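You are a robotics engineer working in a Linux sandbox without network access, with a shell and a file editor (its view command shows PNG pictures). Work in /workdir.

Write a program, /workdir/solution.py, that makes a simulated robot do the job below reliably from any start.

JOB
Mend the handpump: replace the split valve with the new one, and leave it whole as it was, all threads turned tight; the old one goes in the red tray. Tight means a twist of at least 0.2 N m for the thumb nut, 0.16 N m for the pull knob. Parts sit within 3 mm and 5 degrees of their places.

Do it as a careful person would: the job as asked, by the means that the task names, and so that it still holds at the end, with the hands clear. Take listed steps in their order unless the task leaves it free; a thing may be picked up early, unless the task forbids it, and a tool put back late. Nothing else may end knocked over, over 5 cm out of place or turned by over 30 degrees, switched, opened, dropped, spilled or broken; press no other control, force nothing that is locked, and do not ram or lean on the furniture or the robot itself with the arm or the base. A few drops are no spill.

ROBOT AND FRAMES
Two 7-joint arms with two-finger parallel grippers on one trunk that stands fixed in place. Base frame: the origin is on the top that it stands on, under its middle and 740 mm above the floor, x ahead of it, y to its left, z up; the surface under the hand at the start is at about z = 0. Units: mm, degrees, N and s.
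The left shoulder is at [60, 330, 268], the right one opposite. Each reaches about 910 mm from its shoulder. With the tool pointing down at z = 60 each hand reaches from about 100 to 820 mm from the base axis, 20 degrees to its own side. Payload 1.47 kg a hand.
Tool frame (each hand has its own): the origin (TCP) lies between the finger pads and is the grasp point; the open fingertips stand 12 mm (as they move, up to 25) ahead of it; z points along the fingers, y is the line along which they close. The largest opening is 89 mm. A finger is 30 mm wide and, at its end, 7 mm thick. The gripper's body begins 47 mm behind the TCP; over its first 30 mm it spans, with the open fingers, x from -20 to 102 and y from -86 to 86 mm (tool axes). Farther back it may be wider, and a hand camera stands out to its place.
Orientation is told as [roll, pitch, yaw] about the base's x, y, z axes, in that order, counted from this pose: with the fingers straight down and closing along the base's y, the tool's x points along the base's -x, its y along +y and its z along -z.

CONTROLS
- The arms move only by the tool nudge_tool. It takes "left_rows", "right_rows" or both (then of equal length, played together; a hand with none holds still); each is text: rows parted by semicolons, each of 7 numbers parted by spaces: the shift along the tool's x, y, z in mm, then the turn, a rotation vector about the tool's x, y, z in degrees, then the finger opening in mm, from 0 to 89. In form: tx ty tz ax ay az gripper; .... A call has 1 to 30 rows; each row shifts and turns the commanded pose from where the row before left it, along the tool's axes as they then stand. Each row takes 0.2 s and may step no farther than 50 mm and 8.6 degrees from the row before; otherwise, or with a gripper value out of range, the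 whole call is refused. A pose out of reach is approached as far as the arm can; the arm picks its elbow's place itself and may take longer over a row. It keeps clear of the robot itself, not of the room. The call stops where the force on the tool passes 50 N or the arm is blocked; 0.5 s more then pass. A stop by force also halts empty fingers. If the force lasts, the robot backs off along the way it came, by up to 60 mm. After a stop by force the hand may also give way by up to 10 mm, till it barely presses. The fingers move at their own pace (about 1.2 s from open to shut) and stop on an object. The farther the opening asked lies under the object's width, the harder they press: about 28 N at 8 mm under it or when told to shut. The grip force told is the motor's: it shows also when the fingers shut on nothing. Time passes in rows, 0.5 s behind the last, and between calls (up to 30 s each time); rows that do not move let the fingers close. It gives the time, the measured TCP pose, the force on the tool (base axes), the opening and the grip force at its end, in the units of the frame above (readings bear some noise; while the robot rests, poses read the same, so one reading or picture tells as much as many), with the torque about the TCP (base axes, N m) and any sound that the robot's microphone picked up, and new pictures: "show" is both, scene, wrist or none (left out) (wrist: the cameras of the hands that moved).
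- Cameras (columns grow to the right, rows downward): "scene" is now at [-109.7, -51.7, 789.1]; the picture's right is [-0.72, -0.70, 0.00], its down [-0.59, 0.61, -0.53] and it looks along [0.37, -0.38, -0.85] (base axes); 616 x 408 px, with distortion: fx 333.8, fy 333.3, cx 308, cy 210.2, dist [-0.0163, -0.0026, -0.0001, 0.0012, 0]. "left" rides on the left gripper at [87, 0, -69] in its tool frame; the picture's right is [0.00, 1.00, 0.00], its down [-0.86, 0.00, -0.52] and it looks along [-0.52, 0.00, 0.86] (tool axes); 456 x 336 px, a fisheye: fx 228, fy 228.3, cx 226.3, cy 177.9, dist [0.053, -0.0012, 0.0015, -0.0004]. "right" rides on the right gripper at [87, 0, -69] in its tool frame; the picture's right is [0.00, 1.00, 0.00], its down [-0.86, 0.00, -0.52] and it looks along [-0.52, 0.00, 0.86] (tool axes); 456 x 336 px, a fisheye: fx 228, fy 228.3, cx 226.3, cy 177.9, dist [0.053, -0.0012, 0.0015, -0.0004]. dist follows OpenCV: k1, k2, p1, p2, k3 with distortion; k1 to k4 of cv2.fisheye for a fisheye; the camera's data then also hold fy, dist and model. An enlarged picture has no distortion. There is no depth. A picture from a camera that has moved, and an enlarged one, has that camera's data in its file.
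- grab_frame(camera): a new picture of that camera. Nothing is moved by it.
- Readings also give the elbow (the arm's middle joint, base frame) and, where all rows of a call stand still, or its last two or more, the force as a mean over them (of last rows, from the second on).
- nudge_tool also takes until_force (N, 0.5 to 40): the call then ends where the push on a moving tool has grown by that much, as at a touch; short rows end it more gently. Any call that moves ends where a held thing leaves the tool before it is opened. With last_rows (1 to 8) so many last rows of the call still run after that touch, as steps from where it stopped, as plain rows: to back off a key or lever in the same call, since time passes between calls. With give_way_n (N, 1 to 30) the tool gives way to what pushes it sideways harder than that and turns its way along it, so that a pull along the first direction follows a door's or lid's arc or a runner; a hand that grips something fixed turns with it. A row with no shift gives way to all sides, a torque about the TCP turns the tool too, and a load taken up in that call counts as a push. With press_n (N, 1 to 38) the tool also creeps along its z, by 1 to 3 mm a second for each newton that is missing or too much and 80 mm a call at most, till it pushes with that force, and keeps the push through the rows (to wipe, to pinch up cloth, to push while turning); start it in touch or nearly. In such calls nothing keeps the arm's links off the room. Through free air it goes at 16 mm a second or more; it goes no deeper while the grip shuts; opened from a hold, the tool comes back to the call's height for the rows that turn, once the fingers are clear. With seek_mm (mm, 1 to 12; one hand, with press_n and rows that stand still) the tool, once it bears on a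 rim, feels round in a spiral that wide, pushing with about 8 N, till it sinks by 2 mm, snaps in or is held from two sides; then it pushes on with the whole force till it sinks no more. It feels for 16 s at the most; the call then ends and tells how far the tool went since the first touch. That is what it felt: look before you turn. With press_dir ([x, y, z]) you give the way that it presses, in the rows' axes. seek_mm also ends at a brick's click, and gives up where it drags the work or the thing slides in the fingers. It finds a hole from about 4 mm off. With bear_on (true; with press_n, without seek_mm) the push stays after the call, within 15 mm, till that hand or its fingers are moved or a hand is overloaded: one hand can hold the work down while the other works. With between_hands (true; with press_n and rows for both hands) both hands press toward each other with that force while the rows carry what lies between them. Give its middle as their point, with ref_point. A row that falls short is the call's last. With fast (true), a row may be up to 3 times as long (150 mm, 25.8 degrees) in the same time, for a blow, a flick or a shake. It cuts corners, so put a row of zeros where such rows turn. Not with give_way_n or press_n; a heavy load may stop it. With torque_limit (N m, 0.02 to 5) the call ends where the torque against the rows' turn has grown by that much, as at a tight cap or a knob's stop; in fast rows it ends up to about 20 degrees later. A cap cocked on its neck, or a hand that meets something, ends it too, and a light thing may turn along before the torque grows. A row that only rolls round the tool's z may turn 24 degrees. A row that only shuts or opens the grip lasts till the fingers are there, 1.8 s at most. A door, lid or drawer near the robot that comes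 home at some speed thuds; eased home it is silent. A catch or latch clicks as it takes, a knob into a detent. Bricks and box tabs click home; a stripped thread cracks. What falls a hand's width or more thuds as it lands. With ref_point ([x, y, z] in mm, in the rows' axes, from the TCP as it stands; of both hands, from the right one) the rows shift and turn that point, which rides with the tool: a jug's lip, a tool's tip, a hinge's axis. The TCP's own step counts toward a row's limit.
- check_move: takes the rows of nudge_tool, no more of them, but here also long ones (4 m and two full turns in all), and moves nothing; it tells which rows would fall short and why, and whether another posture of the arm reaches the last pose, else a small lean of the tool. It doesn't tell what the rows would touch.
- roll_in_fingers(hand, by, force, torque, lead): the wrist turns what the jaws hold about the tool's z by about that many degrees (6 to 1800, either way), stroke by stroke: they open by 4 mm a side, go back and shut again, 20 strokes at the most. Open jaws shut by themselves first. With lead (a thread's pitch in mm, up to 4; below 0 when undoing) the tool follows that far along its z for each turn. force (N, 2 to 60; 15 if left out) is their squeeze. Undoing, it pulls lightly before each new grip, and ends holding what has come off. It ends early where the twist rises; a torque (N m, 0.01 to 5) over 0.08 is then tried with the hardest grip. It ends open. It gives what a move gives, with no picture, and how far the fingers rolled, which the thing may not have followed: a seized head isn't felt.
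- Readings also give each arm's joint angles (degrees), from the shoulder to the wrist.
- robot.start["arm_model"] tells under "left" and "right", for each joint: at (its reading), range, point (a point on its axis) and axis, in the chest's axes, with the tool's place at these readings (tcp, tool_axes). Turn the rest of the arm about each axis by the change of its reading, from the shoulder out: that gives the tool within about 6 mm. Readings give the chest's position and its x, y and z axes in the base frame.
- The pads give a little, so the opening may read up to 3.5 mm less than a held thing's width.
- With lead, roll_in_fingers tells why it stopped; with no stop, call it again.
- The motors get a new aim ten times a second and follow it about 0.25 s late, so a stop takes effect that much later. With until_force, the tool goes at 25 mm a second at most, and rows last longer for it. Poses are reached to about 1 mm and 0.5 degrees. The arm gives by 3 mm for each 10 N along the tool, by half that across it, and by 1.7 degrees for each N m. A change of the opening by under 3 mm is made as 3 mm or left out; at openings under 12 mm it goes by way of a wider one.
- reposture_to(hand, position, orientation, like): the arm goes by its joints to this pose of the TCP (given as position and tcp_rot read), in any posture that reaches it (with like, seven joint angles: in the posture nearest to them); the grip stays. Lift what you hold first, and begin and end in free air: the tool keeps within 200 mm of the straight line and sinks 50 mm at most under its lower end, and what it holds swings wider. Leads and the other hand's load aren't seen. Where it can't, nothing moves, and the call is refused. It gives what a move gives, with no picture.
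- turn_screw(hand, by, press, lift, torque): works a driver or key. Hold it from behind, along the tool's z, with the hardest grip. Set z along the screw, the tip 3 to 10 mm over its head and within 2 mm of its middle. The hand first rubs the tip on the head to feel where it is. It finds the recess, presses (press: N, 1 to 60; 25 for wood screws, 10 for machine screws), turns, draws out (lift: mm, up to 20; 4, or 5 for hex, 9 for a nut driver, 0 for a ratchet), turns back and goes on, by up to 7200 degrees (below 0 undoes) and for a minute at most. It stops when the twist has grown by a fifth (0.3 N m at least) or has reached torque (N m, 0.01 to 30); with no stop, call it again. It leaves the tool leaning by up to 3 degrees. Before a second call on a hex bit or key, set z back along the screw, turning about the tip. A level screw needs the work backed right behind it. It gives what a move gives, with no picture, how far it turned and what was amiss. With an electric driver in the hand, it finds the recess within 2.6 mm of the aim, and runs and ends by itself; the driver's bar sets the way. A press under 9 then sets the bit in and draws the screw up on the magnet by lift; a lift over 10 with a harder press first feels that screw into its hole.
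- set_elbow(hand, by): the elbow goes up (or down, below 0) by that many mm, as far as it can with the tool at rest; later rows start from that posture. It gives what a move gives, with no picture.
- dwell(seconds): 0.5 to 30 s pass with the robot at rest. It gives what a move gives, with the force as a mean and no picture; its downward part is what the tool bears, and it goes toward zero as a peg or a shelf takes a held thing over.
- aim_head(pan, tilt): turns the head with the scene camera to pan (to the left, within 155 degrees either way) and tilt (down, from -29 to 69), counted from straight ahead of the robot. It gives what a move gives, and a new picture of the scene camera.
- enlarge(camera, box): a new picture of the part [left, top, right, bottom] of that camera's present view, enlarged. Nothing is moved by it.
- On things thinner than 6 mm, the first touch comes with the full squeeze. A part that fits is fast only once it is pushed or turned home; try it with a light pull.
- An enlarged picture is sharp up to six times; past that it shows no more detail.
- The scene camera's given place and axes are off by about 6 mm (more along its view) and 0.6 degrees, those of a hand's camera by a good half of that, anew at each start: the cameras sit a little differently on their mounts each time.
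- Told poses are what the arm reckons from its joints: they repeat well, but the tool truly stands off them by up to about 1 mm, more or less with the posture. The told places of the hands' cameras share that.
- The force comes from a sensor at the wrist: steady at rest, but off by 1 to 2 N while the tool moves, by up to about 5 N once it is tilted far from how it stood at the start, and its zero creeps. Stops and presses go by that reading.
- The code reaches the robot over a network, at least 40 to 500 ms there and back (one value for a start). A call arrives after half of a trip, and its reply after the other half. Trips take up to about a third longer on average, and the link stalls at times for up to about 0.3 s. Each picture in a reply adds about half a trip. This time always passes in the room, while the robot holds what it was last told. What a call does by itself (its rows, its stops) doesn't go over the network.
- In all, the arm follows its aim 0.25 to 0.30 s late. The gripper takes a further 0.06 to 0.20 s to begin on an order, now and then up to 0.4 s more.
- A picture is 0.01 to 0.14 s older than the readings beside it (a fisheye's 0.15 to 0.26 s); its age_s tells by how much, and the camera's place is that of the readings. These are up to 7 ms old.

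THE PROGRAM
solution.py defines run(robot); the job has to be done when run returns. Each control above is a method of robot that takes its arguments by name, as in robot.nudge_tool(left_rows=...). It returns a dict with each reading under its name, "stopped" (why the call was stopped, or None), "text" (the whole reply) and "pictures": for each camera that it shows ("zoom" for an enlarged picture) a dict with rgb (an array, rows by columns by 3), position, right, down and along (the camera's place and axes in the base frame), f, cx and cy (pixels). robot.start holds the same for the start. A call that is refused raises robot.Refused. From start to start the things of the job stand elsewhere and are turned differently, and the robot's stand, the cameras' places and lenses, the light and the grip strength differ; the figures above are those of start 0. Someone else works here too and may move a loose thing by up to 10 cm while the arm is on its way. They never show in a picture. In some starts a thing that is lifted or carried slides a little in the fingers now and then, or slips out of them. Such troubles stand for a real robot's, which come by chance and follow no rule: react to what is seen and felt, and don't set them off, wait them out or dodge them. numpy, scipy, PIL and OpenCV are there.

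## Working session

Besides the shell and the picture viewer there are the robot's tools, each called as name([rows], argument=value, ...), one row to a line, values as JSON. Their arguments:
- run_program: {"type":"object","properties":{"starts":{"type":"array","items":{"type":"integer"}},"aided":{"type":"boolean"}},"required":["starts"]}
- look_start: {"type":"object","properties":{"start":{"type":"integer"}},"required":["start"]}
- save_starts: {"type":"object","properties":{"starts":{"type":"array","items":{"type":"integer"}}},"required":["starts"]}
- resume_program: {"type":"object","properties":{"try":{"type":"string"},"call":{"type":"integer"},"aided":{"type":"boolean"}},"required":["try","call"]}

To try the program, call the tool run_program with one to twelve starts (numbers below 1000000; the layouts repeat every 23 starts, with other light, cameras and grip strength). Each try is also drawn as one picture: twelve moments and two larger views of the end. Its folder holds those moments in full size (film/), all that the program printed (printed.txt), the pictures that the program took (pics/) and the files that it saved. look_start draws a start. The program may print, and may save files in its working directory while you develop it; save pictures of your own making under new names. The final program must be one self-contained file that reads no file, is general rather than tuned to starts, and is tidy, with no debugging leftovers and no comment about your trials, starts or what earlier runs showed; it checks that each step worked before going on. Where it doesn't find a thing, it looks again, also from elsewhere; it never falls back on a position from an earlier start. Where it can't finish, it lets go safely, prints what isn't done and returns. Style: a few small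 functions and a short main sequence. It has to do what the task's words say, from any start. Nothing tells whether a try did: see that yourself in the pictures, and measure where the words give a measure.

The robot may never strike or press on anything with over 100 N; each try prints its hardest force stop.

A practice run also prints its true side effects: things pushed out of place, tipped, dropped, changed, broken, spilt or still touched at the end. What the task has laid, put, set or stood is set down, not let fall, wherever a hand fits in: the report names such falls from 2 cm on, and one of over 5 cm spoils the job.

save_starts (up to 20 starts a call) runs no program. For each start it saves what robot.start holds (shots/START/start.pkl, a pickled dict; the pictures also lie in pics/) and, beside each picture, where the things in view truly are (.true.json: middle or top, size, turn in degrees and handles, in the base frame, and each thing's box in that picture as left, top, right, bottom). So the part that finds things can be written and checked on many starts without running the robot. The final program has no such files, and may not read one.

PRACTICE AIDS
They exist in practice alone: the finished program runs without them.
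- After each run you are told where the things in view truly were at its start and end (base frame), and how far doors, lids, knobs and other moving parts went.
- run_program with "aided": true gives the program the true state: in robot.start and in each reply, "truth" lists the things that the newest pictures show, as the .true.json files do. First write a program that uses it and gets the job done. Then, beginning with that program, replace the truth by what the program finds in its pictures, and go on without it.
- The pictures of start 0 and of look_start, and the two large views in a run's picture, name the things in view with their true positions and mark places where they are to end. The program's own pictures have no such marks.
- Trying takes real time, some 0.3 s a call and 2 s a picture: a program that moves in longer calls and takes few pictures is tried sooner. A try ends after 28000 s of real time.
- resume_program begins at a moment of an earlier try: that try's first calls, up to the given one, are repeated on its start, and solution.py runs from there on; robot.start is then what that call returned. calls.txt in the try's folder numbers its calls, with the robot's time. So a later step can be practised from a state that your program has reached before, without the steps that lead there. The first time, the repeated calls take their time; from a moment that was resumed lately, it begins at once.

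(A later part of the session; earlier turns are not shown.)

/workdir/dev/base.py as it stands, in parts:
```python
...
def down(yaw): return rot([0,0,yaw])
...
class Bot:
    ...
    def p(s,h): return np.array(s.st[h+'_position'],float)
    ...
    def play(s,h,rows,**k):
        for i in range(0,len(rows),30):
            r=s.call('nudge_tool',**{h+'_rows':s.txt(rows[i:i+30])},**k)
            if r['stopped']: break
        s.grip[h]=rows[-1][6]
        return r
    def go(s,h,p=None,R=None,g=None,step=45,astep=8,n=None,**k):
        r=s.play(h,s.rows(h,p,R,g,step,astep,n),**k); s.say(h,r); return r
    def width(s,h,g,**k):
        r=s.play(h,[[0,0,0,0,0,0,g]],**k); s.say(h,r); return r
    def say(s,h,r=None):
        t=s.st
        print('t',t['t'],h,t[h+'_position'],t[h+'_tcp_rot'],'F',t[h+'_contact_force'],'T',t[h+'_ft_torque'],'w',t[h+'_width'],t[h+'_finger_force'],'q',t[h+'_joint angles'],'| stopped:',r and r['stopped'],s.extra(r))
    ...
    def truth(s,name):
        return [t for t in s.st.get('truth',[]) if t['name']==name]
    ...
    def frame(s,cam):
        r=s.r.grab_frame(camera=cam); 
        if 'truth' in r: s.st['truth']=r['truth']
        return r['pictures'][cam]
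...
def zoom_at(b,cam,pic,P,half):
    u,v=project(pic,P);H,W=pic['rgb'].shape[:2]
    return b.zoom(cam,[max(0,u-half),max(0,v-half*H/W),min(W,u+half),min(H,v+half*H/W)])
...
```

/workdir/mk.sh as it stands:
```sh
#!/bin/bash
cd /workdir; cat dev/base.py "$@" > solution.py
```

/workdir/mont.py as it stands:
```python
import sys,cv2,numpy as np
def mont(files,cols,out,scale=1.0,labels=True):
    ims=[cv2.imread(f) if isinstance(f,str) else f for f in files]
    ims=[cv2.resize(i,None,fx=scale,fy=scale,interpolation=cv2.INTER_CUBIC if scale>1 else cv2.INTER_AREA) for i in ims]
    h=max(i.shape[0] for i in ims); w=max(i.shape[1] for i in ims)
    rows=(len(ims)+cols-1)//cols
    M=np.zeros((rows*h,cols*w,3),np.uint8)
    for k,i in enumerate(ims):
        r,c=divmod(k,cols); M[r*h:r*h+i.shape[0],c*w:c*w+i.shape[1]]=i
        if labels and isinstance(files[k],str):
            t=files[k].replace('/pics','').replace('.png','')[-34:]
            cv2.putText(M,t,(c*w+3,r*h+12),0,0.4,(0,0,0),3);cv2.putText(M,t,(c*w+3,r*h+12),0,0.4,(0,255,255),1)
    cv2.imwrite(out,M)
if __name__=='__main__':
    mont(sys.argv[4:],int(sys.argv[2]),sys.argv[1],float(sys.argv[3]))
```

```bash
cd /workdir; head -c 1500 runs/005_start2/printed.txt; cat runs/005_start2/calls.txt; python3 mont.py view/a.png 3 1 runs/005_start2/pics/*zoom*.png runs/005_start2/pics/00[1-9]_{left,right}.png
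```

```text
[284.81700264 -32.89020159 202.94413641] [  0.         -39.93737767 149.03624347]
t 4.7 right [284.9, -33.1, 302.5] [0.2, -39.9, 148.7] F [-0.7, -0.5, 2.1] T [-0.02, -0.23, -0.01] w 88.8 0.1 q [24.1, -9.9, 6.1, 120.1, 35.1, 91.7, 55.2] | stopped: None 
t 6.1 right [284.6, -32.7, 203.4] [-0.4, -40.1, 149.5] F [-0.7, -0.5, 2.3] T [-0.03, -0.26, -0.02] w 88.8 0.0 q [24.5, -4.5, 7.5, 130.5, 36.5, 77.8, 46.9] | stopped: None right joints allow a turn about the tool's z of: [120.0, -220.0]
t 9.2 left [179.4, 29.4, 330.5] [0.2, -0.1, 0.1] F [0.4, -0.2, 0.1] T [0.02, 0.06, 0.0] w 60.0 0.0 q [78.6, -30.5, -7.6, 128.0, -4.1, 82.4, -107.4] | stopped: None left joints allow a turn about the tool's z of: [120.0, -340.0]
t 11.9 left [181.2, 30.0, 212.8] [-0.2, 0.1, 0.0] F [0.3, -0.2, 0.1] T [0.03, 0.04, 0.0] w 60.0 0.1 q [78.9, -28.6, -9.9, 146.0, -5.2, 62.2, -107.4] | stopped: None left joints allow a turn about the tool's z of: [120.0, -340.0]
t 13.5 left [181.0, 30.0, 213.0] [-0.3, 0.1, 0.0] F [0.2, -0.2, 0.2] T [0.02, 0.04, 0.0] w 39.5 22.2 q [78.9, -28.7, -9.9, 146.0, -5.2, 62.2, -107.4] | stopped: None left joints allow a turn about the tool's z of: [120.0, -340.0]
t 77.6 left [180.2, 30.5, 216.9] [0.3, -0.7, 178.0] F [0.1, 0.2, 0.2] T [-0.04, 0.02, 0.0] w 57.5 0.1 q [36.0, -32.4, 28.0, 145.0, 16.9, 65.4, 50.9] | stopped: None fingers rolled: -720.0 // strokes: 6
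{'name': 'new valve', 'centre': [230.0, -87.0, 10.0], 'size': [52.0, 52.0, 19.0], 'yaw': 90.0, 'tilt': 0, 'foot_top_z': [01 4.7 s reposture_to
2 6.1 s nudge_tool
3 6.3 s grab_frame
4 6.7 s enlarge
5 7.0 s enlarge
6 9.2 s nudge_tool
7 9.4 s grab_frame
8 9.8 s enlarge
9 11.9 s nudge_tool
10 13.5 s nudge_tool
11 13.8 s grab_frame
12 14.1 s enlarge
13 77.6 s roll_in_fingers
14 77.9 s enlarge
15 78.2 s grab_frame
```

View /workdir/view/a.png

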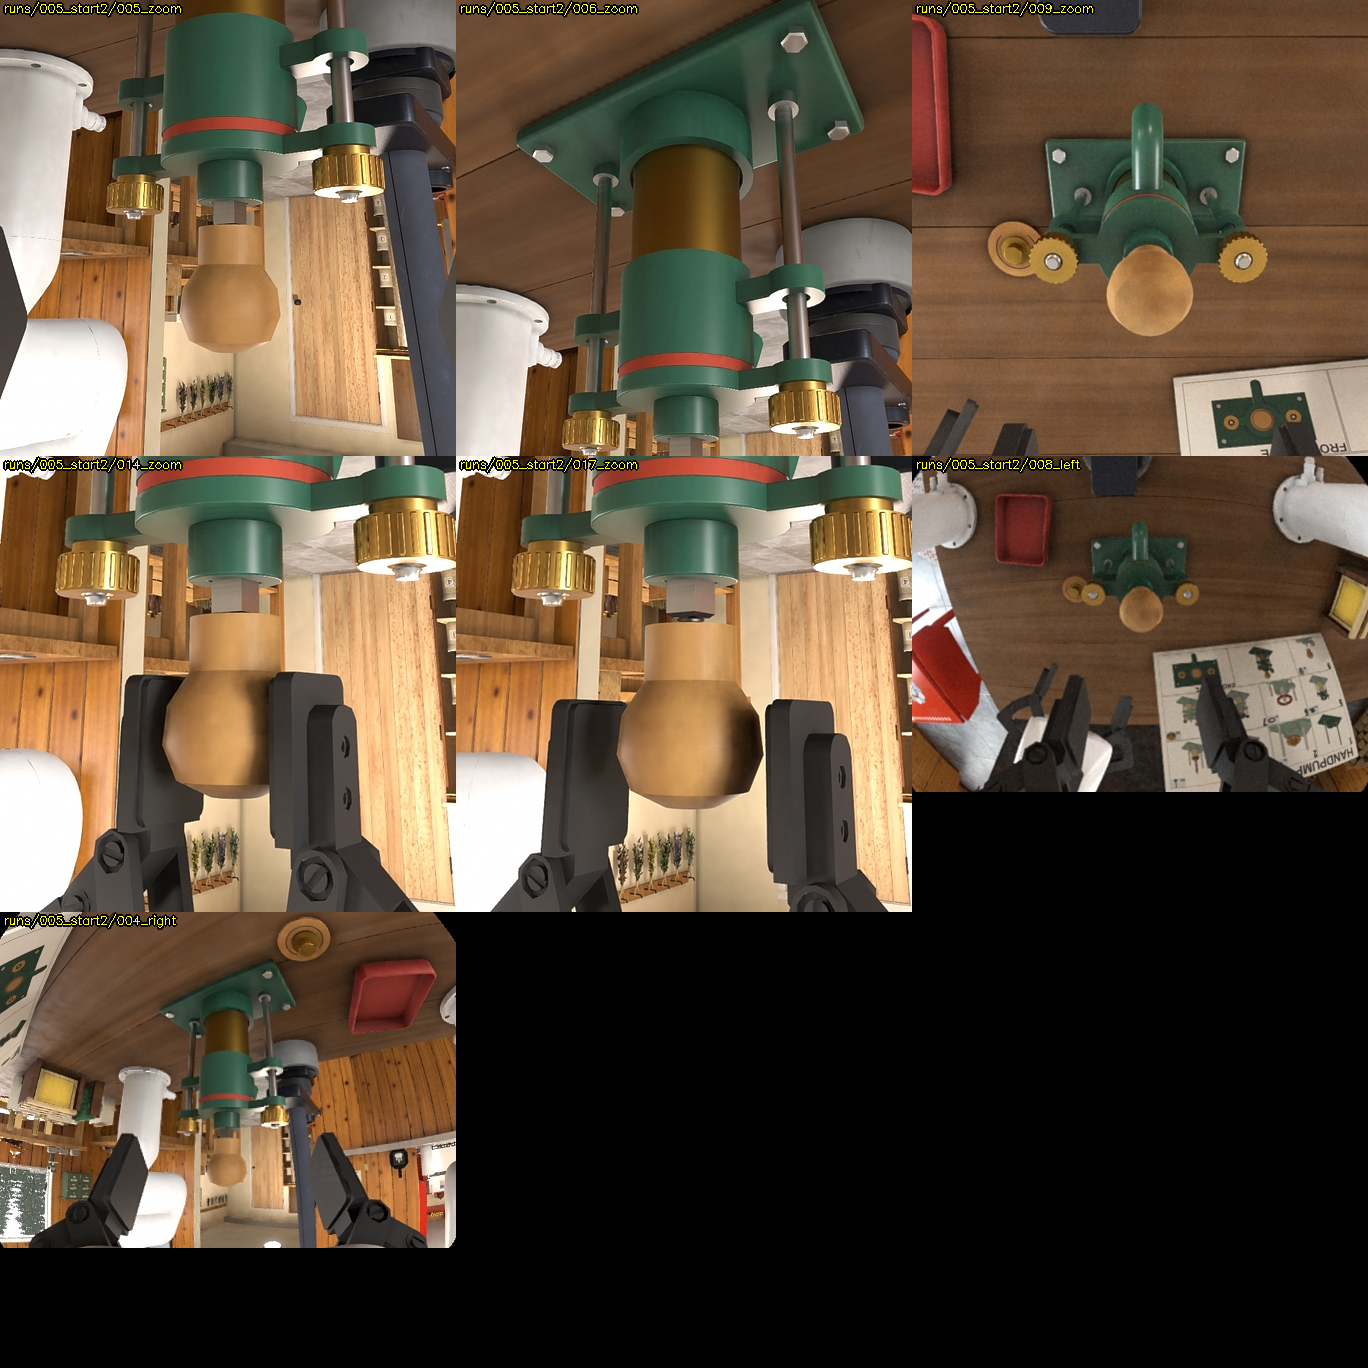

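```bash
cd /workdir; cat > dev/e3.py <<'E'
def run(robot):
    b=Bot(robot)
    t0=time.time()
    P=np.array([180,30,0.])
    h='left'
    for a in (100,200,-200,-300):
        t1=time.time()
        r=robot.check_move(left_rows='0 0 0 0 0 %d 57'%a); print(a,{k:v for k,v in r.items()},time.time()-t1)
    b.grip[h]=50
    def roll(deg,g,dz=0,step=24,pre=0,**k):
        n=int(np.ceil(abs(deg)/step)); t1=time.time();s=b.st['t']
        r=b.play(h,[[0,0,0,0,0,0,g]]*pre+[[0,0,dz/n,0,0,deg/n,g]]*n,**k); b.say(h,r); print('   real',round(time.time()-t1,1),'sim',round(b.st['t']-s,1))
    roll(110,50)
    for i in range(2):
        roll(-300,30,dz=0,pre=1)
        roll(300,50,pre=1)
    try:
        roll(-300,30,pre=1,step=60,fast=True)
        roll(300,50,pre=1,step=60,fast=True)
    except robot.Refused as e: print('refused',e)
    try:
        roll(-300,30,dz=-1,pre=1)
    except robot.Refused as e: print('refused',e)
    b.frame('right')
    print(b.truth('pull knob'))
    print(time.time()-t0)
E
./mk.sh dev/e3.py
```

```text
(no output)
```

resume_program(try="005_start2", call=15, aided=true)

```text
start 2: the program ran to its end; ended at 104 s after 12 calls; force stops 0; side effects: lift knob is still touched; picture: runs/006_start2/film.png
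truly, at the start (base frame, mm): new valve middle [230.0, -87.0, 10.0], turned 90.0 degrees; pump barrel middle [180.0, 30.0, 62.0], turned -90.0 degrees; spout head middle [158.0, 30.0, 111.0], turned -90.0 degrees; red gasket middle [180.0, 30.0, 136.0], turned -90.0 degrees; guide plate middle [180.0, 30.0, 151.0], turned -90.0 degrees; thumb nut middle [180.0, 82.0, 155.0], turned -90.0 degrees; thumb nut middle [180.0, -22.0, 155.0], turned -90.0 degrees; pull knob middle [180.0, 30.0, 197.0], turned -90.0 degrees; red tray top [111.0, -170.0, 4.0], turned -10.0 degrees; leaflet middle [445.0, 280.0, 133.0], turned -83.0 degrees
truly, at the end (base frame, mm): new valve middle [230.0, -87.0, 10.0], turned 90.0 degrees; pump barrel middle [180.0, 30.0, 62.0], turned -90.0 degrees; pump plunger middle [180.0, 30.0, 115.0], turned -85.0 degrees; spout head middle [158.0, 30.0, 111.0], turned -90.0 degrees; red gasket middle [180.0, 30.0, 136.0], turned -90.0 degrees; guide plate middle [180.0, 30.0, 151.0], turned -90.0 degrees; thumb nut middle [180.0, 82.0, 155.0], turned -90.0 degrees; thumb nut middle [180.0, -22.0, 155.0], turned -90.0 degrees; pull knob middle [180.0, 30.0, 202.0], turned 69.0 degrees; red tray top [111.0, -170.0, 4.0], turned -10.0 degrees; red tray middle [111.0, -170.0, 12.0], turned -10.0 degrees; leaflet middle [445.0, 280.0, 133.0], turned -83.0 degrees
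 155.0], 'size': [25.0, 25.0, 16.0], 'yaw': -90.0, 'tilt': 0, 'foot_top_z': [147.0, 163.0]}, {'name': 'pull knob', 'centre': [180.0, 30.0, 199.0], 'size': [40.0, 40.0, 47.0], 'yaw': -91.0, 'tilt': 0, 'foot_top_z': [175.0, 223.0]}, {'name': 'red tray', 'top': [111.0, -170.0, 4.0], 'size': [112.0, 88.0], 'yaw': -10.0}, {'name': 'red tray', 'centre': [111.0, -170.0, 12.0], 'size': [120.0, 96.0, 24.0], 'yaw': -10.0, 'tilt': 0, 'foot_top_z': [0.0, 24.0]}, {'name': 'leaflet', 'centre': [445.0, 280.0, 133.0], 'size': [420.0, 193.0, 265.0], 'yaw': -83.0, 'tilt': 0, 'foot_top_z': [0.0, 265.0]}], 'pictures': {}} 0.7067508697509766
t 81.3 left [180.2, 30.3, 216.8] [0.7, 0.5, 67.9] F [0.2, -0.1, 0.3] T [-0.01, 0.02, -0.01] w 49.5 0.1 q [57.6, -28.7, 9.0, 145.4, 5.8, 63.3, -49.2] | stopped: None left joints allow a turn about the tool's z of: [190.0, -270.0]
   real 1.1 sim 3.1
t 85.6 left [180.0, 30.1, 217.8] [-0.6, 0.7, -12.6] F [-0.7, 1.9, 6.5] T [-0.06, 0.07, -0.04] w 39.5 22.2 q [-28.5, -90.9, 54.1, 137.8, 63.0, 114.6, 175.7] | stopped: None left hand out of reach, approached as far as the arm can: row 14 (row 14: the arm would meet the robot's body; short by 0.0 mm and 21.0 degrees) // left joints allow a turn about the tool's z of: [360.0, 0.0]
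   real 15.1 sim 4.3
t 90.7 left [180.1, 30.5, 216.8] [0.4, 1.0, 46.4] F [0.4, 0.0, 0.3] T [-0.01, 0.05, -0.01] w 50.0 0.0 q [20.0, -38.6, 40.8, 144.2, 26.9, 69.4, -89.8] | stopped: None left joints allow a turn about the tool's z of: [100.0, -290.0]
   real 8.8 sim 5.1
t 94.7 left [180.5, 30.2, 218.2] [-0.2, 0.6, -12.8] F [2.4, 0.9, 4.3] T [0.11, -0.05, -0.04] w 39.5 22.5 q [-28.4, -90.9, 54.2, 137.6, 62.7, 114.5, 175.6] | stopped: None left joints allow a turn about the tool's z of: [360.0, 0.0]
   real 14.7 sim 4.0
t 99.1 left [180.5, 30.6, 216.8] [0.5, 0.9, 46.7] F [-0.1, -0.3, 0.1] T [0.04, -0.01, 0.0] w 50.0 0.1 q [19.8, -38.5, 41.0, 144.1, 26.9, 69.5, -89.5] | stopped: None left joints allow a turn about the tool's z of: [100.0, -290.0]
   real 6.4 sim 4.4
refused row 2 steps farther than a row can; nothing moved
t 103.7 left [180.4, 30.6, 218.4] [-0.3, 0.6, -13.0] F [0.9, 0.2, 0.1] T [0.04, 0.02, -0.04] w 39.2 20.5 q [-28.3, -90.6, 54.2, 137.7, 62.6, 114.3, 175.4] | stopped: None left joints allow a turn about the tool's z of: [360.0, 0.0]
   real 14.8 sim 4.6
[{'name': 'pull knob', 'centre': [180.0, 30.0, 202.0], 'size': [40.0, 40.0, 47.0], 'yaw': 69.0, 'tilt': 0, 'foot_top_z': [178.0, 226.0]}]
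64.70962810516357
```

```bash
cd /workdir; ls runs; cat runs/006*/printed.txt | cut -c1-700
```

```text
003_start2
004_start2
005_start2
006_start2
100 {'stopped': None, 'text': 'every row is in reach', 'every row is in reach': '', 'truth': [{'name': 'new valve', 'centre': [230.0, -87.0, 10.0], 'size': [52.0, 52.0, 19.0], 'yaw': 90.0, 'tilt': 0, 'foot_top_z': [0.0, 19.0]}, {'name': 'pump barrel', 'centre': [180.0, 30.0, 62.0], 'size': [52.0, 52.0, 68.0], 'yaw': -90.0, 'tilt': 0, 'foot_top_z': [28.0, 96.0]}, {'name': 'pump plunger', 'centre': [180.0, 30.0, 115.0], 'size': [44.0, 42.0, 144.0], 'yaw': -84.0, 'tilt': 0, 'foot_top_z': [43.0, 187.0]}, {'name': 'spout head', 'centre': [158.0, 30.0, 111.0], 'size': [127.0, 103.0, 45.0], 'yaw': -90.0, 'tilt': 0, 'foot_top_z': [89.0, 134.0]}, {'name': 'red gasket', 'centre': [180.0, 30.0, 136.0],
200 {'stopped': None, 'text': 'every row is in reach', 'every row is in reach': '', 'truth': [{'name': 'new valve', 'centre': [230.0, -87.0, 10.0], 'size': [52.0, 52.0, 19.0], 'yaw': 90.0, 'tilt': 0, 'foot_top_z': [0.0, 19.0]}, {'name': 'pump barrel', 'centre': [180.0, 30.0, 62.0], 'size': [52.0, 52.0, 68.0], 'yaw': -90.0, 'tilt': 0, 'foot_top_z': [28.0, 96.0]}, {'name': 'pump plunger', 'centre': [180.0, 30.0, 115.0], 'size': [44.0, 42.0, 144.0], 'yaw': -84.0, 'tilt': 0, 'foot_top_z': [43.0, 187.0]}, {'name': 'spout head', 'centre': [158.0, 30.0, 111.0], 'size': [127.0, 103.0, 45.0], 'yaw': -90.0, 'tilt': 0, 'foot_top_z': [89.0, 134.0]}, {'name': 'red gasket', 'centre': [180.0, 30.0, 136.0],
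-200 {'stopped': None, 'text': "left hand would fall short: row 1 (row 1: the arm would meet the robot's body; short by 0.0 mm and 31.0 degrees; another posture of the arm reaches the last pose)", 'left hand would fall short': "row 1 (row 1: the arm would meet the robot's body; short by 0.0 mm and 31.0 degrees; another posture of the arm reaches the last pose)", 'truth': [{'name': 'new valve', 'centre': [230.0, -87.0, 10.0], 'size': [52.0, 52.0, 19.0], 'yaw': 90.0, 'tilt': 0, 'foot_top_z': [0.0, 19.0]}, {'name': 'pump barrel', 'centre': [180.0, 30.0, 62.0], 'size': [52.0, 52.0, 68.0], 'yaw': -90.0, 'tilt': 0, 'foot_top_z': [28.0, 96.0]}, {'name': 'pump plunger', 'centre': [180.0, 30.0, 115.0
-300 {'stopped': None, 'text': "left hand would fall short: row 1 (row 1: the arm would meet the robot's body; short by 0.0 mm and 131.0 degrees; another posture of the arm reaches the last pose)", 'left hand would fall short': "row 1 (row 1: the arm would meet the robot's body; short by 0.0 mm and 131.0 degrees; another posture of the arm reaches the last pose)", 'truth': [{'name': 'new valve', 'centre': [230.0, -87.0, 10.0], 'size': [52.0, 52.0, 19.0], 'yaw': 90.0, 'tilt': 0, 'foot_top_z': [0.0, 19.0]}, {'name': 'pump barrel', 'centre': [180.0, 30.0, 62.0], 'size': [52.0, 52.0, 68.0], 'yaw': -90.0, 'tilt': 0, 'foot_top_z': [28.0, 96.0]}, {'name': 'pump plunger', 'centre': [180.0, 30.0, 115
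t 81.3 left [180.2, 30.3, 216.8] [0.7, 0.5, 67.9] F [0.2, -0.1, 0.3] T [-0.01, 0.02, -0.01] w 49.5 0.1 q [57.6, -28.7, 9.0, 145.4, 5.8, 63.3, -49.2] | stopped: None left joints allow a turn about the tool's z of: [190.0, -270.0]
   real 1.1 sim 3.1
t 85.6 left [180.0, 30.1, 217.8] [-0.6, 0.7, -12.6] F [-0.7, 1.9, 6.5] T [-0.06, 0.07, -0.04] w 39.5 22.2 q [-28.5, -90.9, 54.1, 137.8, 63.0, 114.6, 175.7] | stopped: None left hand out of reach, approached as far as the arm can: row 14 (row 14: the arm would meet the robot's body; short by 0.0 mm and 21.0 degrees) // left joints allow a turn about the tool's z of: [360.0, 0.0]
   real 15.1 sim 4.3
t 90.7 left [180.1, 30.5, 216.8] [0.4, 1.0, 46.4] F [0.4, 0.0, 0.3] T [-0.01, 0.05, -0.01] w 50.0 0.0 q [20.0, -38.6, 40.8, 144.2, 26.9, 69.4, -89.8] | stopped: None left joints allow a turn about the tool's z of: [100.0, -290.0]
   real 8.8 sim 5.1
t 94.7 left [180.5, 30.2, 218.2] [-0.2, 0.6, -12.8] F [2.4, 0.9, 4.3] T [0.11, -0.05, -0.04] w 39.5 22.5 q [-28.4, -90.9, 54.2, 137.6, 62.7, 114.5, 175.6] | stopped: None left joints allow a turn about the tool's z of: [360.0, 0.0]
   real 14.7 sim 4.0
t 99.1 left [180.5, 30.6, 216.8] [0.5, 0.9, 46.7] F [-0.1, -0.3, 0.1] T [0.04, -0.01, 0.0] w 50.0 0.1 q [19.8, -38.5, 41.0, 144.1, 26.9, 69.5, -89.5] | stopped: None left joints allow a turn about the tool's z of: [100.0, -290.0]
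   real 6.4 sim 4.4
refused row 2 steps farther than a row can; nothing moved
t 103.7 left [180.4, 30.6, 218.4] [-0.3, 0.6, -13.0] F [0.9, 0.2, 0.1] T [0.04, 0.02, -0.04] w 39.2 20.5 q [-28.3, -90.6, 54.2, 137.7, 62.6, 114.3, 175.4] | stopped: None left joints allow a turn about the tool's z of: [360.0, 0.0]
   real 14.8 sim 4.6
[{'name': 'pull knob', 'centre': [180.0, 30.0, 202.0], 'size': [40.0, 40.0, 47.0], 'yaw': 69.0, 'tilt': 0, 'foot_top_z': [178.0, 226.0]}]
64.70962810516357
```

```bash
cd /workdir; cat > dev/e4.py <<'E'
def run(robot):
    b=Bot(robot)
    t0=time.time()
    P=np.array([180,30,0.])
    h='left'
    def roll(deg,g,dz=0,step=24,pre=0,pz=0,**k):
        n=int(np.ceil(abs(deg)/step)); t1=time.time();s=b.st['t']
        r=b.play(h,[[0,0,0,0,0,0,g]]*pre+([[0,0,pz,0,0,0,g]] if pz else [])+[[0,0,dz/n,0,0,deg/n,g]]*n+[[0,0,0,0,0,0,g]]*2*(dz!=0),**k); t=b.st
        print(deg,t[h+'_position'],t[h+'_tcp_rot'],'F',t[h+'_contact_force'],'T',t[h+'_ft_torque'],t[h+'_width'],r['stopped'],'real',round(time.time()-t1,1),'sim',round(b.st['t']-s,1))
    roll(330,50,pre=1)
    for i in range(12):
        roll(-264,30,dz=-.92,pre=1,pz=-2)
        if b.st[h+'_contact_force'][2]>-2.5: break
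        roll(264,50,pre=1,pz=2)
    pic=b.frame('right')
    print(i,b.truth('pull knob'))
    zoom_at(b,'right',pic,P+[0,0,190],60)
    print(time.time()-t0)
E
./mk.sh dev/e4.py
```

```text
(no output)
```

resume_program(try="006_start2", call=12, aided=true)

```text
start 2: the program ran to its end; ended at 39 s after 8 calls; force stops 0; side effects: lift knob is still touched; picture: runs/007_start2/film.png
truly, at the start (base frame, mm): new valve middle [230.0, -87.0, 10.0], turned 90.0 degrees; pump barrel middle [180.0, 30.0, 62.0], turned -90.0 degrees; spout head middle [158.0, 30.0, 111.0], turned -90.0 degrees; red gasket middle [180.0, 30.0, 136.0], turned -90.0 degrees; guide plate middle [180.0, 30.0, 151.0], turned -90.0 degrees; thumb nut middle [180.0, 82.0, 155.0], turned -90.0 degrees; thumb nut middle [180.0, -22.0, 155.0], turned -90.0 degrees; pull knob middle [180.0, 30.0, 197.0], turned -90.0 degrees; red tray top [111.0, -170.0, 4.0], turned -10.0 degrees; leaflet middle [445.0, 280.0, 133.0], turned -83.0 degrees
truly, at the end (base frame, mm): new valve middle [230.0, -87.0, 10.0], turned 90.0 degrees; pump barrel middle [180.0, 30.0, 62.0], turned -90.0 degrees; pump plunger middle [180.0, 30.0, 116.0], turned -85.0 degrees; spout head middle [158.0, 30.0, 111.0], turned -90.0 degrees; red gasket middle [180.0, 30.0, 136.0], turned -90.0 degrees; guide plate middle [180.0, 30.0, 151.0], turned -90.0 degrees; thumb nut middle [180.0, 82.0, 155.0], turned -90.0 degrees; thumb nut middle [180.0, -22.0, 155.0], turned -90.0 degrees; pull knob middle [179.0, 31.0, 200.0], turned -20.0 degrees; red tray top [111.0, -170.0, 4.0], turned -10.0 degrees; red tray middle [111.0, -170.0, 12.0], turned -10.0 degrees; leaflet middle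 [445.0, 280.0, 133.0], turned -83.0 degrees
330 [178.7, 30.0, 212.5] [-0.1, -0.3, -129.6] F [0.2, -0.2, 0.1] T [0.04, 0.03, 0.0] 50.0 None real 4.6 sim 3.3
-264 [179.6, 30.5, 215.0] [0.0, 0.2, 134.4] F [0.6, -0.3, -2.5] T [-0.02, 0.03, -0.01] 39.5 None real 14.8 sim 4.1
264 [179.1, 30.9, 213.8] [0.0, -0.4, -129.9] F [0.0, 0.3, 0.1] T [-0.04, 0.0, 0.0] 50.0 None real 4.1 sim 3.8
-264 [179.6, 30.4, 215.9] [0.0, 0.3, 134.8] F [0.5, -0.5, -2.6] T [0.01, -0.03, -0.02] 39.5 None real 13.8 sim 4.2
264 [179.6, 30.7, 215.5] [0.2, -0.5, -129.5] F [-0.2, 0.1, -0.2] T [-0.02, -0.03, 0.0] 49.5 None real 4.4 sim 4.0
-264 [179.2, 30.5, 217.1] [-0.2, 0.3, 135.1] F [3.8, 0.2, -2.0] T [0.07, -0.09, -0.04] 39.2 None real 14.3 sim 4.6
2 [{'name': 'pull knob', 'centre': [179.0, 30.0, 200.0], 'size': [40.0, 40.0, 47.0], 'yaw': -20.0, 'tilt': 1, 'foot_top_z': [176.0, 224.0]}]
59.5549693107605
```

```bash
cd /workdir; cat runs/006*/calls.txt | tail -5; cat runs/007*/calls.txt | tail -5
```

```text
22 90.7 s nudge_tool
23 94.7 s nudge_tool
24 99.1 s nudge_tool
25 103.7 s nudge_tool
26 103.9 s grab_frame
16 29.5 s nudge_tool
17 33.5 s nudge_tool
18 38.1 s nudge_tool
19 38.4 s grab_frame
20 38.7 s enlarge
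```

```bash
cd /workdir; cat > dev/e5.py <<'E'
def run(robot):
    b=Bot(robot)
    t0=time.time()
    P=np.array([180,30,0.]); N=P+[0,52,0]
    h='left'
    b.grip[h]=60
    b.go(h,N+[0,0,250],down(90-48),g=34)
    b.go(h,N+[0,0,177],down(90-48),step=15)
    b.go(h,N+[0,0,177],down(90-48),step=15)
    pic=b.frame('right')
    zoom_at(b,'right',pic,N+[0,0,180],60)
    G,O=15,33
    for i in range(80):
        t1=time.time();s=b.st['t']
        rows=[] if i==0 else [[0,0,0,0,0,0,O],[0,0,1.5,0,0,24,O]]+[[0,0,0,0,0,24,O]]*3+[[0,0,0,0,0,0,O]]
        rows+=[[0,0,0,0,0,0,G],[0,0,-1.5-.083,0,0,-24,G]]+[[0,0,-.083,0,0,-24,G]]*3+[[0,0,0,0,0,0,G]]*2
        r=b.play(h,rows);t=b.st
        print(i,t[h+'_position'],t[h+'_tcp_rot'],'F',t[h+'_contact_force'],'T',t[h+'_ft_torque'],t[h+'_width'],r['stopped'],'real',round(time.time()-t1,1),'sim',round(b.st['t']-s,1))
        if i%10==0:
            b.frame('right'); print([(x['centre'],x['yaw']) for x in b.truth('thumb nut')])
        if r['stopped']: break
        if t[h+'_contact_force'][2]>-1.5:
            r=b.play(h,[[0,0,-1.5,0,0,0,G]]+[[0,0,0,0,0,0,G]]*2); print('  pull',b.st[h+'_contact_force'])
            if b.st[h+'_contact_force'][2]>-1.5: break
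            b.play(h,[[0,0,1.0,0,0,0,G]])
    pic=b.frame('right')
    print(i,b.truth('thumb nut'))
    zoom_at(b,'right',pic,N+[0,0,180],60)
    print(time.time()-t0)
E
./mk.sh dev/e5.py
```

```text
(no output)
```

resume_program(try="005_start2", call=8, aided=true)

```text
start 2: the program ran to its end; ended at 139 s after 36 calls; force stops 0; side effects: lift nut is still touched; picture: runs/008_start2/film.png
truly, at the start (base frame, mm): new valve middle [230.0, -87.0, 10.0], turned 90.0 degrees; pump barrel middle [180.0, 30.0, 62.0], turned -90.0 degrees; spout head middle [158.0, 30.0, 111.0], turned -90.0 degrees; red gasket middle [180.0, 30.0, 136.0], turned -90.0 degrees; guide plate middle [180.0, 30.0, 151.0], turned -90.0 degrees; thumb nut middle [180.0, 82.0, 155.0], turned -90.0 degrees; thumb nut middle [180.0, -22.0, 155.0], turned -90.0 degrees; pull knob middle [180.0, 30.0, 197.0], turned -90.0 degrees; red tray top [111.0, -170.0, 4.0], turned -10.0 degrees; leaflet middle [445.0, 280.0, 133.0], turned -83.0 degrees
truly, at the end (base frame, mm): new valve middle [230.0, -87.0, 10.0], turned 90.0 degrees; pump barrel middle [180.0, 30.0, 62.0], turned -90.0 degrees; pump plunger middle [180.0, 30.0, 115.0], turned -90.0 degrees; spout head middle [158.0, 30.0, 111.0], turned -90.0 degrees; red gasket middle [180.0, 30.0, 136.0], turned -90.0 degrees; guide plate middle [180.0, 30.0, 151.0], turned -90.0 degrees; thumb nut middle [180.0, 82.0, 166.0], turned -20.0 degrees; thumb nut middle [180.0, -22.0, 155.0], turned -90.0 degrees; pull knob middle [180.0, 30.0, 197.0], turned -90.0 degrees; red tray top [111.0, -170.0, 4.0], turned -10.0 degrees; red tray middle [111.0, -170.0, 12.0], turned -10.0 degrees; leaflet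 middle [445.0, 280.0, 133.0], turned -83.0 degrees; comb frame middle [220.0, 474.0, 60.0], turned -90.0 degrees; comb frame middle [220.0, 510.0, 60.0], turned -90.0 degrees
.03, -0.02, 0.03] 23.5 None real 5.2 sim 4.7
7 [179.9, 82.2, 181.0] [-0.1, 0.0, 138.0] F [-0.2, -0.7, -2.8] T [0.05, -0.03, 0.02] 23.5 None real 5.3 sim 4.8
8 [179.6, 82.3, 181.4] [-0.1, 0.1, 137.7] F [0.4, -1.2, -6.0] T [-0.03, 0.04, 0.02] 23.5 None real 4.7 sim 4.4
9 [179.9, 81.9, 181.8] [-0.2, 0.2, 137.6] F [1.2, -0.9, -5.5] T [-0.05, 0.03, 0.03] 23.5 None real 4.5 sim 4.9
10 [179.9, 82.1, 182.1] [0.0, 0.2, 137.8] F [0.8, -1.1, -5.9] T [0.0, 0.0, 0.01] 23.5 None real 4.8 sim 5.1
[([180.0, 82.0, 158.0], 160.0), ([180.0, -22.0, 155.0], -90.0)]
11 [179.8, 82.1, 182.4] [-0.2, 0.2, 137.7] F [1.5, -1.6, -5.3] T [0.01, 0.05, 0.03] 23.5 None real 4.7 sim 5.6
12 [180.1, 82.2, 182.9] [-0.1, 0.1, 138.0] F [1.0, -1.4, -5.7] T [-0.03, -0.02, 0.02] 23.5 None real 4.9 sim 5.1
13 [179.9, 82.4, 183.3] [-0.1, 0.3, 137.8] F [0.8, -1.2, -6.1] T [-0.02, 0.02, 0.03] 23.5 None real 5.1 sim 4.8
14 [180.3, 81.9, 183.9] [0.0, 0.1, 137.8] F [1.1, -1.2, -5.7] T [-0.02, 0.0, 0.03] 23.5 None real 5.1 sim 5.2
15 [179.6, 82.2, 184.3] [-0.2, 0.4, 137.7] F [0.5, -0.6, -2.8] T [0.09, -0.01, 0.02] 23.5 None real 5.6 sim 5.3
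16 [179.9, 81.9, 184.0] [-0.2, 0.2, 137.9] F [1.3, -1.4, -5.5] T [0.0, 0.01, 0.02] 23.5 None real 5.1 sim 4.7
17 [180.1, 82.0, 185.3] [-0.1, 0.0, 137.6] F [0.6, -1.1, -2.4] T [0.02, 0.02, 0.02] 23.5 None real 4.9 sim 5.3
18 [180.0, 82.1, 185.5] [-0.2, 0.2, 137.7] F [1.1, -1.2, -5.0] T [-0.05, 0.0, -0.01] 23.5 None real 4.7 sim 4.5
19 [179.8, 82.6, 185.7] [0.1, 0.0, 137.6] F [0.1, -1.6, -5.8] T [-0.03, -0.02, 0.02] 23.5 None real 5.1 sim 4.9
20 [179.7, 82.2, 186.3] [-0.3, 0.1, 137.6] F [0.5, -0.4, -2.9] T [-0.03, 0.02, 0.02] 23.5 None real 5.5 sim 5.2
[([180.0, 82.0, 161.0], -20.0), ([180.0, -22.0, 155.0], -90.0)]
21 [179.9, 82.1, 186.1] [-0.2, 0.2, 138.0] F [1.9, -2.5, -4.2] T [-0.04, -0.01, -0.03] 23.5 None real 4.4 sim 4.8
22 [179.7, 82.4, 186.4] [0.1, 0.1, 137.9] F [0.6, -1.6, -5.8] T [0.0, 0.05, 0.02] 23.5 None real 5.0 sim 4.8
23 [180.0, 82.0, 187.5] [-0.2, 0.1, 137.6] F [0.7, -0.5, -2.6] T [-0.06, 0.01, 0.02] 23.5 None real 5.2 sim 5.0
24 [179.7, 82.3, 188.9] [0.0, 0.5, 137.6] F [0.6, -0.2, -0.1] T [0.02, 0.09, -0.01] 23.5 None real 5.0 sim 4.8
  pull [0.2, 0.0, -0.6]
24 [{'name': 'thumb nut', 'centre': [180.0, 82.0, 166.0], 'size': [25.0, 25.0, 16.0], 'yaw': -20.0, 'tilt': 1, 'foot_top_z': [157.0, 174.0]}, {'name': 'thumb nut', 'centre': [180.0, -22.0, 155.0], 'size': [25.0, 25.0, 16.0], 'yaw': -90.0, 'tilt': 0, 'foot_top_z': [147.0, 163.0]}]
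142.88786029815674
```

```bash
cd /workdir; head -20 runs/008*/printed.txt | cut -c1-250; tail -3 runs/008*/calls.txt;  python3 mont.py view/a.png 3 1 runs/008_start2/pics/*zoom*.png
```

```text
t 11.9 left [180.2, 81.8, 250.0] [0.0, 0.1, 42.2] F [0.3, -0.2, -0.2] T [0.03, 0.04, 0.0] w 34.0 0.1 q [67.7, -40.6, -2.9, 147.8, -1.9, 72.7, -71.7] | stopped: None left joints allow a turn about the tool's z of: [170.0, -310.0]
t 13.7 left [179.7, 81.9, 176.2] [0.1, 0.1, 42.1] F [0.4, 0.3, -0.1] T [-0.04, 0.06, 0.0] w 34.0 0.1 q [67.3, -36.8, -3.1, 157.9, -2.0, 59.0, -72.0] | stopped: None left joints allow a turn about the tool's z of: [170.0, -310.0]
t 14.7 left [179.8, 81.8, 177.5] [-0.3, -0.3, 41.5] F [0.4, 0.1, 0.1] T [-0.02, 0.06, 0.0] w 34.0 0.0 q [67.4, -37.2, -2.8, 158.0, -2.4, 59.0, -72.1] | stopped: None left joints allow a turn about the tool's z of: [170.0, -310.0]
0 [180.0, 82.1, 178.7] [-0.2, 0.2, 137.6] F [0.7, -0.5, -2.8] T [-0.02, -0.01, 0.01] 23.5 None real 8.1 sim 3.5
[([180.0, 82.0, 155.0], -21.0), ([180.0, -22.0, 155.0], -90.0)]
1 [179.9, 82.2, 178.2] [-0.1, 0.1, 137.7] F [1.1, -1.1, -6.1] T [-0.06, 0.02, 0.02] 23.5 None real 5.4 sim 4.9
2 [179.8, 82.3, 178.7] [-0.1, 0.2, 137.7] F [0.8, -1.3, -6.1] T [-0.03, -0.01, 0.02] 23.5 None real 5.6 sim 5.2
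3 [179.9, 82.2, 179.2] [-0.2, 0.2, 137.7] F [0.8, -1.3, -5.8] T [-0.01, 0.0, 0.02] 23.5 None real 6.4 sim 5.5
4 [179.8, 82.3, 179.9] [-0.1, 0.2, 137.9] F [0.6, -0.4, -2.7] T [-0.01, 0.04, 0.02] 23.5 None real 5.2 sim 4.7
5 [179.5, 82.5, 180.1] [-0.2, 0.1, 137.7] F [0.4, -0.2, -3.3] T [-0.01, 0.03, -0.01] 23.5 None real 4.6 sim 4.6
6 [179.8, 82.2, 180.5] [-0.2, 0.3, 137.8] F [0.7, -1.5, -5.7] T [-0.03, -0.02, 0.03] 23.5 None real 5.2 sim 4.7
7 [179.9, 82.2, 181.0] [-0.1, 0.0, 138.0] F [-0.2, -0.7, -2.8] T [0.05, -0.03, 0.02] 23.5 None real 5.3 sim 4.8
8 [179.6, 82.3, 181.4] [-0.1, 0.1, 137.7] F [0.4, -1.2, -6.0] T [-0.03, 0.04, 0.02] 23.5 None real 4.7 sim 4.4
9 [179.9, 81.9, 181.8] [-0.2, 0.2, 137.6] F [1.2, -0.9, -5.5] T [-0.05, 0.03, 0.03] 23.5 None real 4.5 sim 4.9
10 [179.9, 82.1, 182.1] [0.0, 0.2, 137.8] F [0.8, -1.1, -5.9] T [0.0, 0.0, 0.01] 23.5 None real 4.8 sim 5.1
[([180.0, 82.0, 158.0], 160.0), ([180.0, -22.0, 155.0], -90.0)]
11 [179.8, 82.1, 182.4] [-0.2, 0.2, 137.7] F [1.5, -1.6, -5.3] T [0.01, 0.05, 0.03] 23.5 None real 4.7 sim 5.6
12 [180.1, 82.2, 182.9] [-0.1, 0.1, 138.0] F [1.0, -1.4, -5.7] T [-0.03, -0.02, 0.02] 23.5 None real 4.9 sim 5.1
13 [179.9, 82.4, 183.3] [-0.1, 0.3, 137.8] F [0.8, -1.2, -6.1] T [-0.02, 0.02, 0.03] 23.5 None real 5.1 sim 4.8
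14 [180.3, 81.9, 183.9] [0.0, 0.1, 137.8] F [1.1, -1.2, -5.7] T [-0.02, 0.0, 0.03] 23.5 None real 5.1 sim 5.2
42 138.4 s nudge_tool
43 138.7 s grab_frame
44 139.0 s enlarge
```

View /workdir/view/a.png

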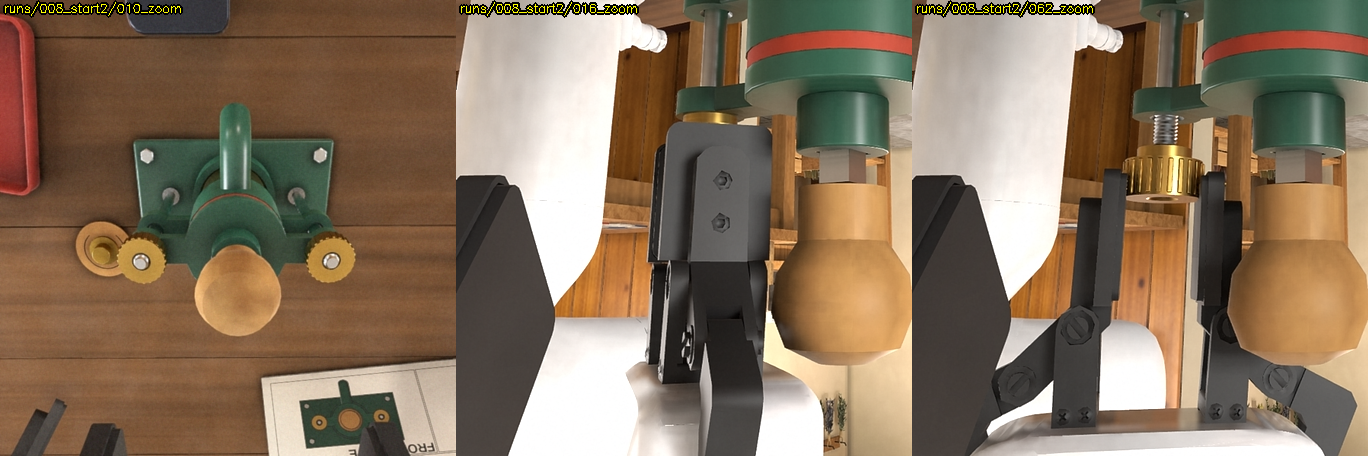

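```bash
cd /workdir; cat > dev/e6.py <<'E'
def run(robot):
    b=Bot(robot)
    t0=time.time()
    P=np.array([180,30,0.]); N=P+[0,-52,0]
    h='left'
    G,O=15,33
    b.grip[h]=G
    def park(xy):
        b.go(h,b.p(h)+[0,0,30],step=5)
        b.go(h,b.p(h)+[0,0,50])
        b.go(h,[*xy,270],down(0))
        b.frame('left')
        b.go(h,[*xy,45])
        b.go(h,[*xy,15],step=3,until_force=3)
        b.width(h,45)
        b.go(h,[*xy,270])
    park((120,150))
    b.go(h,N+[0,0,250],down(90-48),g=34)
    b.go(h,N+[0,0,176],down(90-48),step=15)
    for i in range(40):
        rows=[] if i==0 else [[0,0,0,0,0,0,O],[0,0,1.5,0,0,24,O]]+[[0,0,0,0,0,24,O]]*3
        rows+=[[0,0,0,0,0,0,G],[0,0,-1.5-.083,0,0,-24,G]]+[[0,0,-.083,0,0,-24,G]]*3
        s=b.st['t']
        r=b.play(h,rows);t=b.st
        print(i,t[h+'_position'],t[h+'_tcp_rot'],'F',t[h+'_contact_force'],t[h+'_width'],r['stopped'],'sim',round(b.st['t']-s,1))
        if r['stopped']: break
        if t[h+'_contact_force'][2]>-1.5:
            r=b.play(h,[[0,0,-2.5,0,0,0,G]]+[[0,0,0,0,0,0,G]]*2); print('  pull',b.st[h+'_contact_force'])
            if b.st[h+'_contact_force'][2]>-2: break
            b.play(h,[[0,0,2.5,0,0,0,G]])
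    park((170,160))
    b.go(h,P+[0,0,270],down(0),g=56)
    b.go(h,P+[0,0,213],down(0),step=15)
    b.width(h,20)
    pic=b.frame('right')
    for k in range(7):
        b.go(h,b.p(h)+[0,0,20],step=4,until_force=15)
        pic=b.frame('right')
        print([(t['name'],t['centre'],t['yaw'],t['tilt']) for t in b.st['truth'] if t['name'] in('pump plunger','spout head','red gasket','guide plate','pull knob','pump barrel')])
        if k in(1,3,5,6): zoom_at(b,'right',pic,P+[0,0,100+15*k],100)
    print(time.time()-t0)
E
./mk.sh dev/e6.py
```

```text
(no output)
```

resume_program(try="008_start2", call=44, aided=true)

```text
start 2: the program ran to its end; ended at 306 s after 66 calls; force stops 0; side effects: lift knob is still touched; picture: runs/009_start2/film.png
truly, at the start (base frame, mm): new valve middle [230.0, -87.0, 10.0], turned 90.0 degrees; pump barrel middle [180.0, 30.0, 62.0], turned -90.0 degrees; spout head middle [158.0, 30.0, 111.0], turned -90.0 degrees; red gasket middle [180.0, 30.0, 136.0], turned -90.0 degrees; guide plate middle [180.0, 30.0, 151.0], turned -90.0 degrees; thumb nut middle [180.0, 82.0, 155.0], turned -90.0 degrees; thumb nut middle [180.0, -22.0, 155.0], turned -90.0 degrees; pull knob middle [180.0, 30.0, 197.0], turned -90.0 degrees; red tray top [111.0, -170.0, 4.0], turned -10.0 degrees; leaflet middle [445.0, 280.0, 133.0], turned -83.0 degrees
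truly, at the end (base frame, mm): new valve middle [230.0, -87.0, 10.0], turned 90.0 degrees; pump barrel middle [180.0, 31.0, 62.0], turned -90.0 degrees; pump plunger middle [181.0, 32.0, 255.0], turned -90.0 degrees; spout head middle [159.0, 32.0, 204.0], turned -90.0 degrees; red gasket middle [180.0, 32.0, 229.0], turned -89.0 degrees; guide plate middle [181.0, 32.0, 244.0], turned -89.0 degrees; thumb nut middle [119.0, 149.0, 8.0], turned -157.0 degrees; thumb nut middle [171.0, 159.0, 8.0], turned -158.0 degrees; pull knob middle [180.0, 31.0, 336.0], turned -90.0 degrees; split valve middle [180.0, 30.0, 34.0], turned -90.0 degrees; red tray top [111.0, -170.0, 4.0], turned -10.0 degrees; red tray middle [111.0, -170.0, 12.0], turned -10.0 degrees; leaflet middle [445.0, 280.0, 133.0], turned -83.0 degrees
ped: None left joints allow a turn about the tool's z of: [120.0, -340.0]
[('pump barrel', [180.0, 31.0, 62.0], -90.0, 0), ('pump plunger', [181.0, 31.0, 175.0], -90.0, 1), ('spout head', [158.0, 31.0, 125.0], -90.0, 1), ('red gasket', [180.0, 31.0, 150.0], -90.0, 1), ('guide plate', [180.0, 31.0, 165.0], -90.0, 1), ('pull knob', [180.0, 30.0, 257.0], -90.0, 1)]
t 298.4 left [180.5, 30.2, 293.1] [-0.7, -0.1, -0.1] F [-0.3, -1.4, -8.6] T [-0.19, 0.09, -0.04] w 39.5 27.9 q [134.0, -51.3, -45.1, 132.5, -33.8, 88.4, -77.5] | stopped: None left joints allow a turn about the tool's z of: [120.0, -290.0]
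[('pump barrel', [180.0, 31.0, 62.0], -90.0, 0), ('pump plunger', [181.0, 31.0, 195.0], -90.0, 1), ('spout head', [159.0, 31.0, 145.0], -90.0, 1), ('red gasket', [180.0, 31.0, 169.0], -90.0, 1), ('guide plate', [181.0, 31.0, 184.0], -90.0, 1), ('pull knob', [180.0, 30.0, 276.0], -90.0, 1)]
t 300.9 left [180.5, 29.8, 312.4] [-0.4, -0.2, -0.1] F [0.0, -0.3, -8.2] T [-0.12, 0.01, -0.02] w 39.5 27.9 q [134.3, -50.0, -43.6, 129.2, -32.2, 90.9, -78.2] | stopped: None left joints allow a turn about the tool's z of: [120.0, -290.0]
[('pump barrel', [180.0, 31.0, 62.0], -90.0, 0), ('pump plunger', [181.0, 31.0, 214.0], -90.0, 1), ('spout head', [159.0, 31.0, 164.0], -90.0, 1), ('red gasket', [180.0, 31.0, 189.0], -90.0, 1), ('guide plate', [181.0, 30.0, 204.0], -90.0, 1), ('pull knob', [180.0, 30.0, 296.0], -90.0, 1)]
t 303.1 left [180.3, 30.5, 332.1] [-0.2, 0.1, -0.1] F [0.2, -0.2, -8.4] T [0.04, 0.03, -0.01] w 39.5 27.5 q [134.3, -48.8, -42.4, 125.9, -30.5, 93.5, -79.0] | stopped: None left joints allow a turn about the tool's z of: [120.0, -290.0]
[('pump barrel', [180.0, 31.0, 62.0], -90.0, 0), ('pump plunger', [180.0, 32.0, 234.0], -90.0, 1), ('spout head', [158.0, 32.0, 184.0], -90.0, 1), ('red gasket', [180.0, 32.0, 209.0], -90.0, 1), ('guide plate', [180.0, 31.0, 223.0], -90.0, 1), ('pull knob', [180.0, 31.0, 316.0], -90.0, 1)]
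t 305.6 left [180.3, 31.1, 352.8] [-0.3, 0.2, -0.1] F [0.2, -0.1, -8.0] T [0.0, -0.01, -0.01] w 39.5 28.2 q [135.4, -48.2, -41.5, 122.3, -29.7, 96.4, -79.1] | stopped: None left joints allow a turn about the tool's z of: [120.0, -290.0]
[('pump barrel', [180.0, 31.0, 62.0], -90.0, 0), ('pump plunger', [181.0, 32.0, 255.0], -90.0, 1), ('spout head', [158.0, 32.0, 204.0], -90.0, 1), ('red gasket', [180.0, 32.0, 229.0], -90.0, 1), ('guide plate', [181.0, 32.0, 244.0], -89.0, 1), ('pull knob', [180.0, 31.0, 336.0], -90.0, 1)]
191.7899580001831
```

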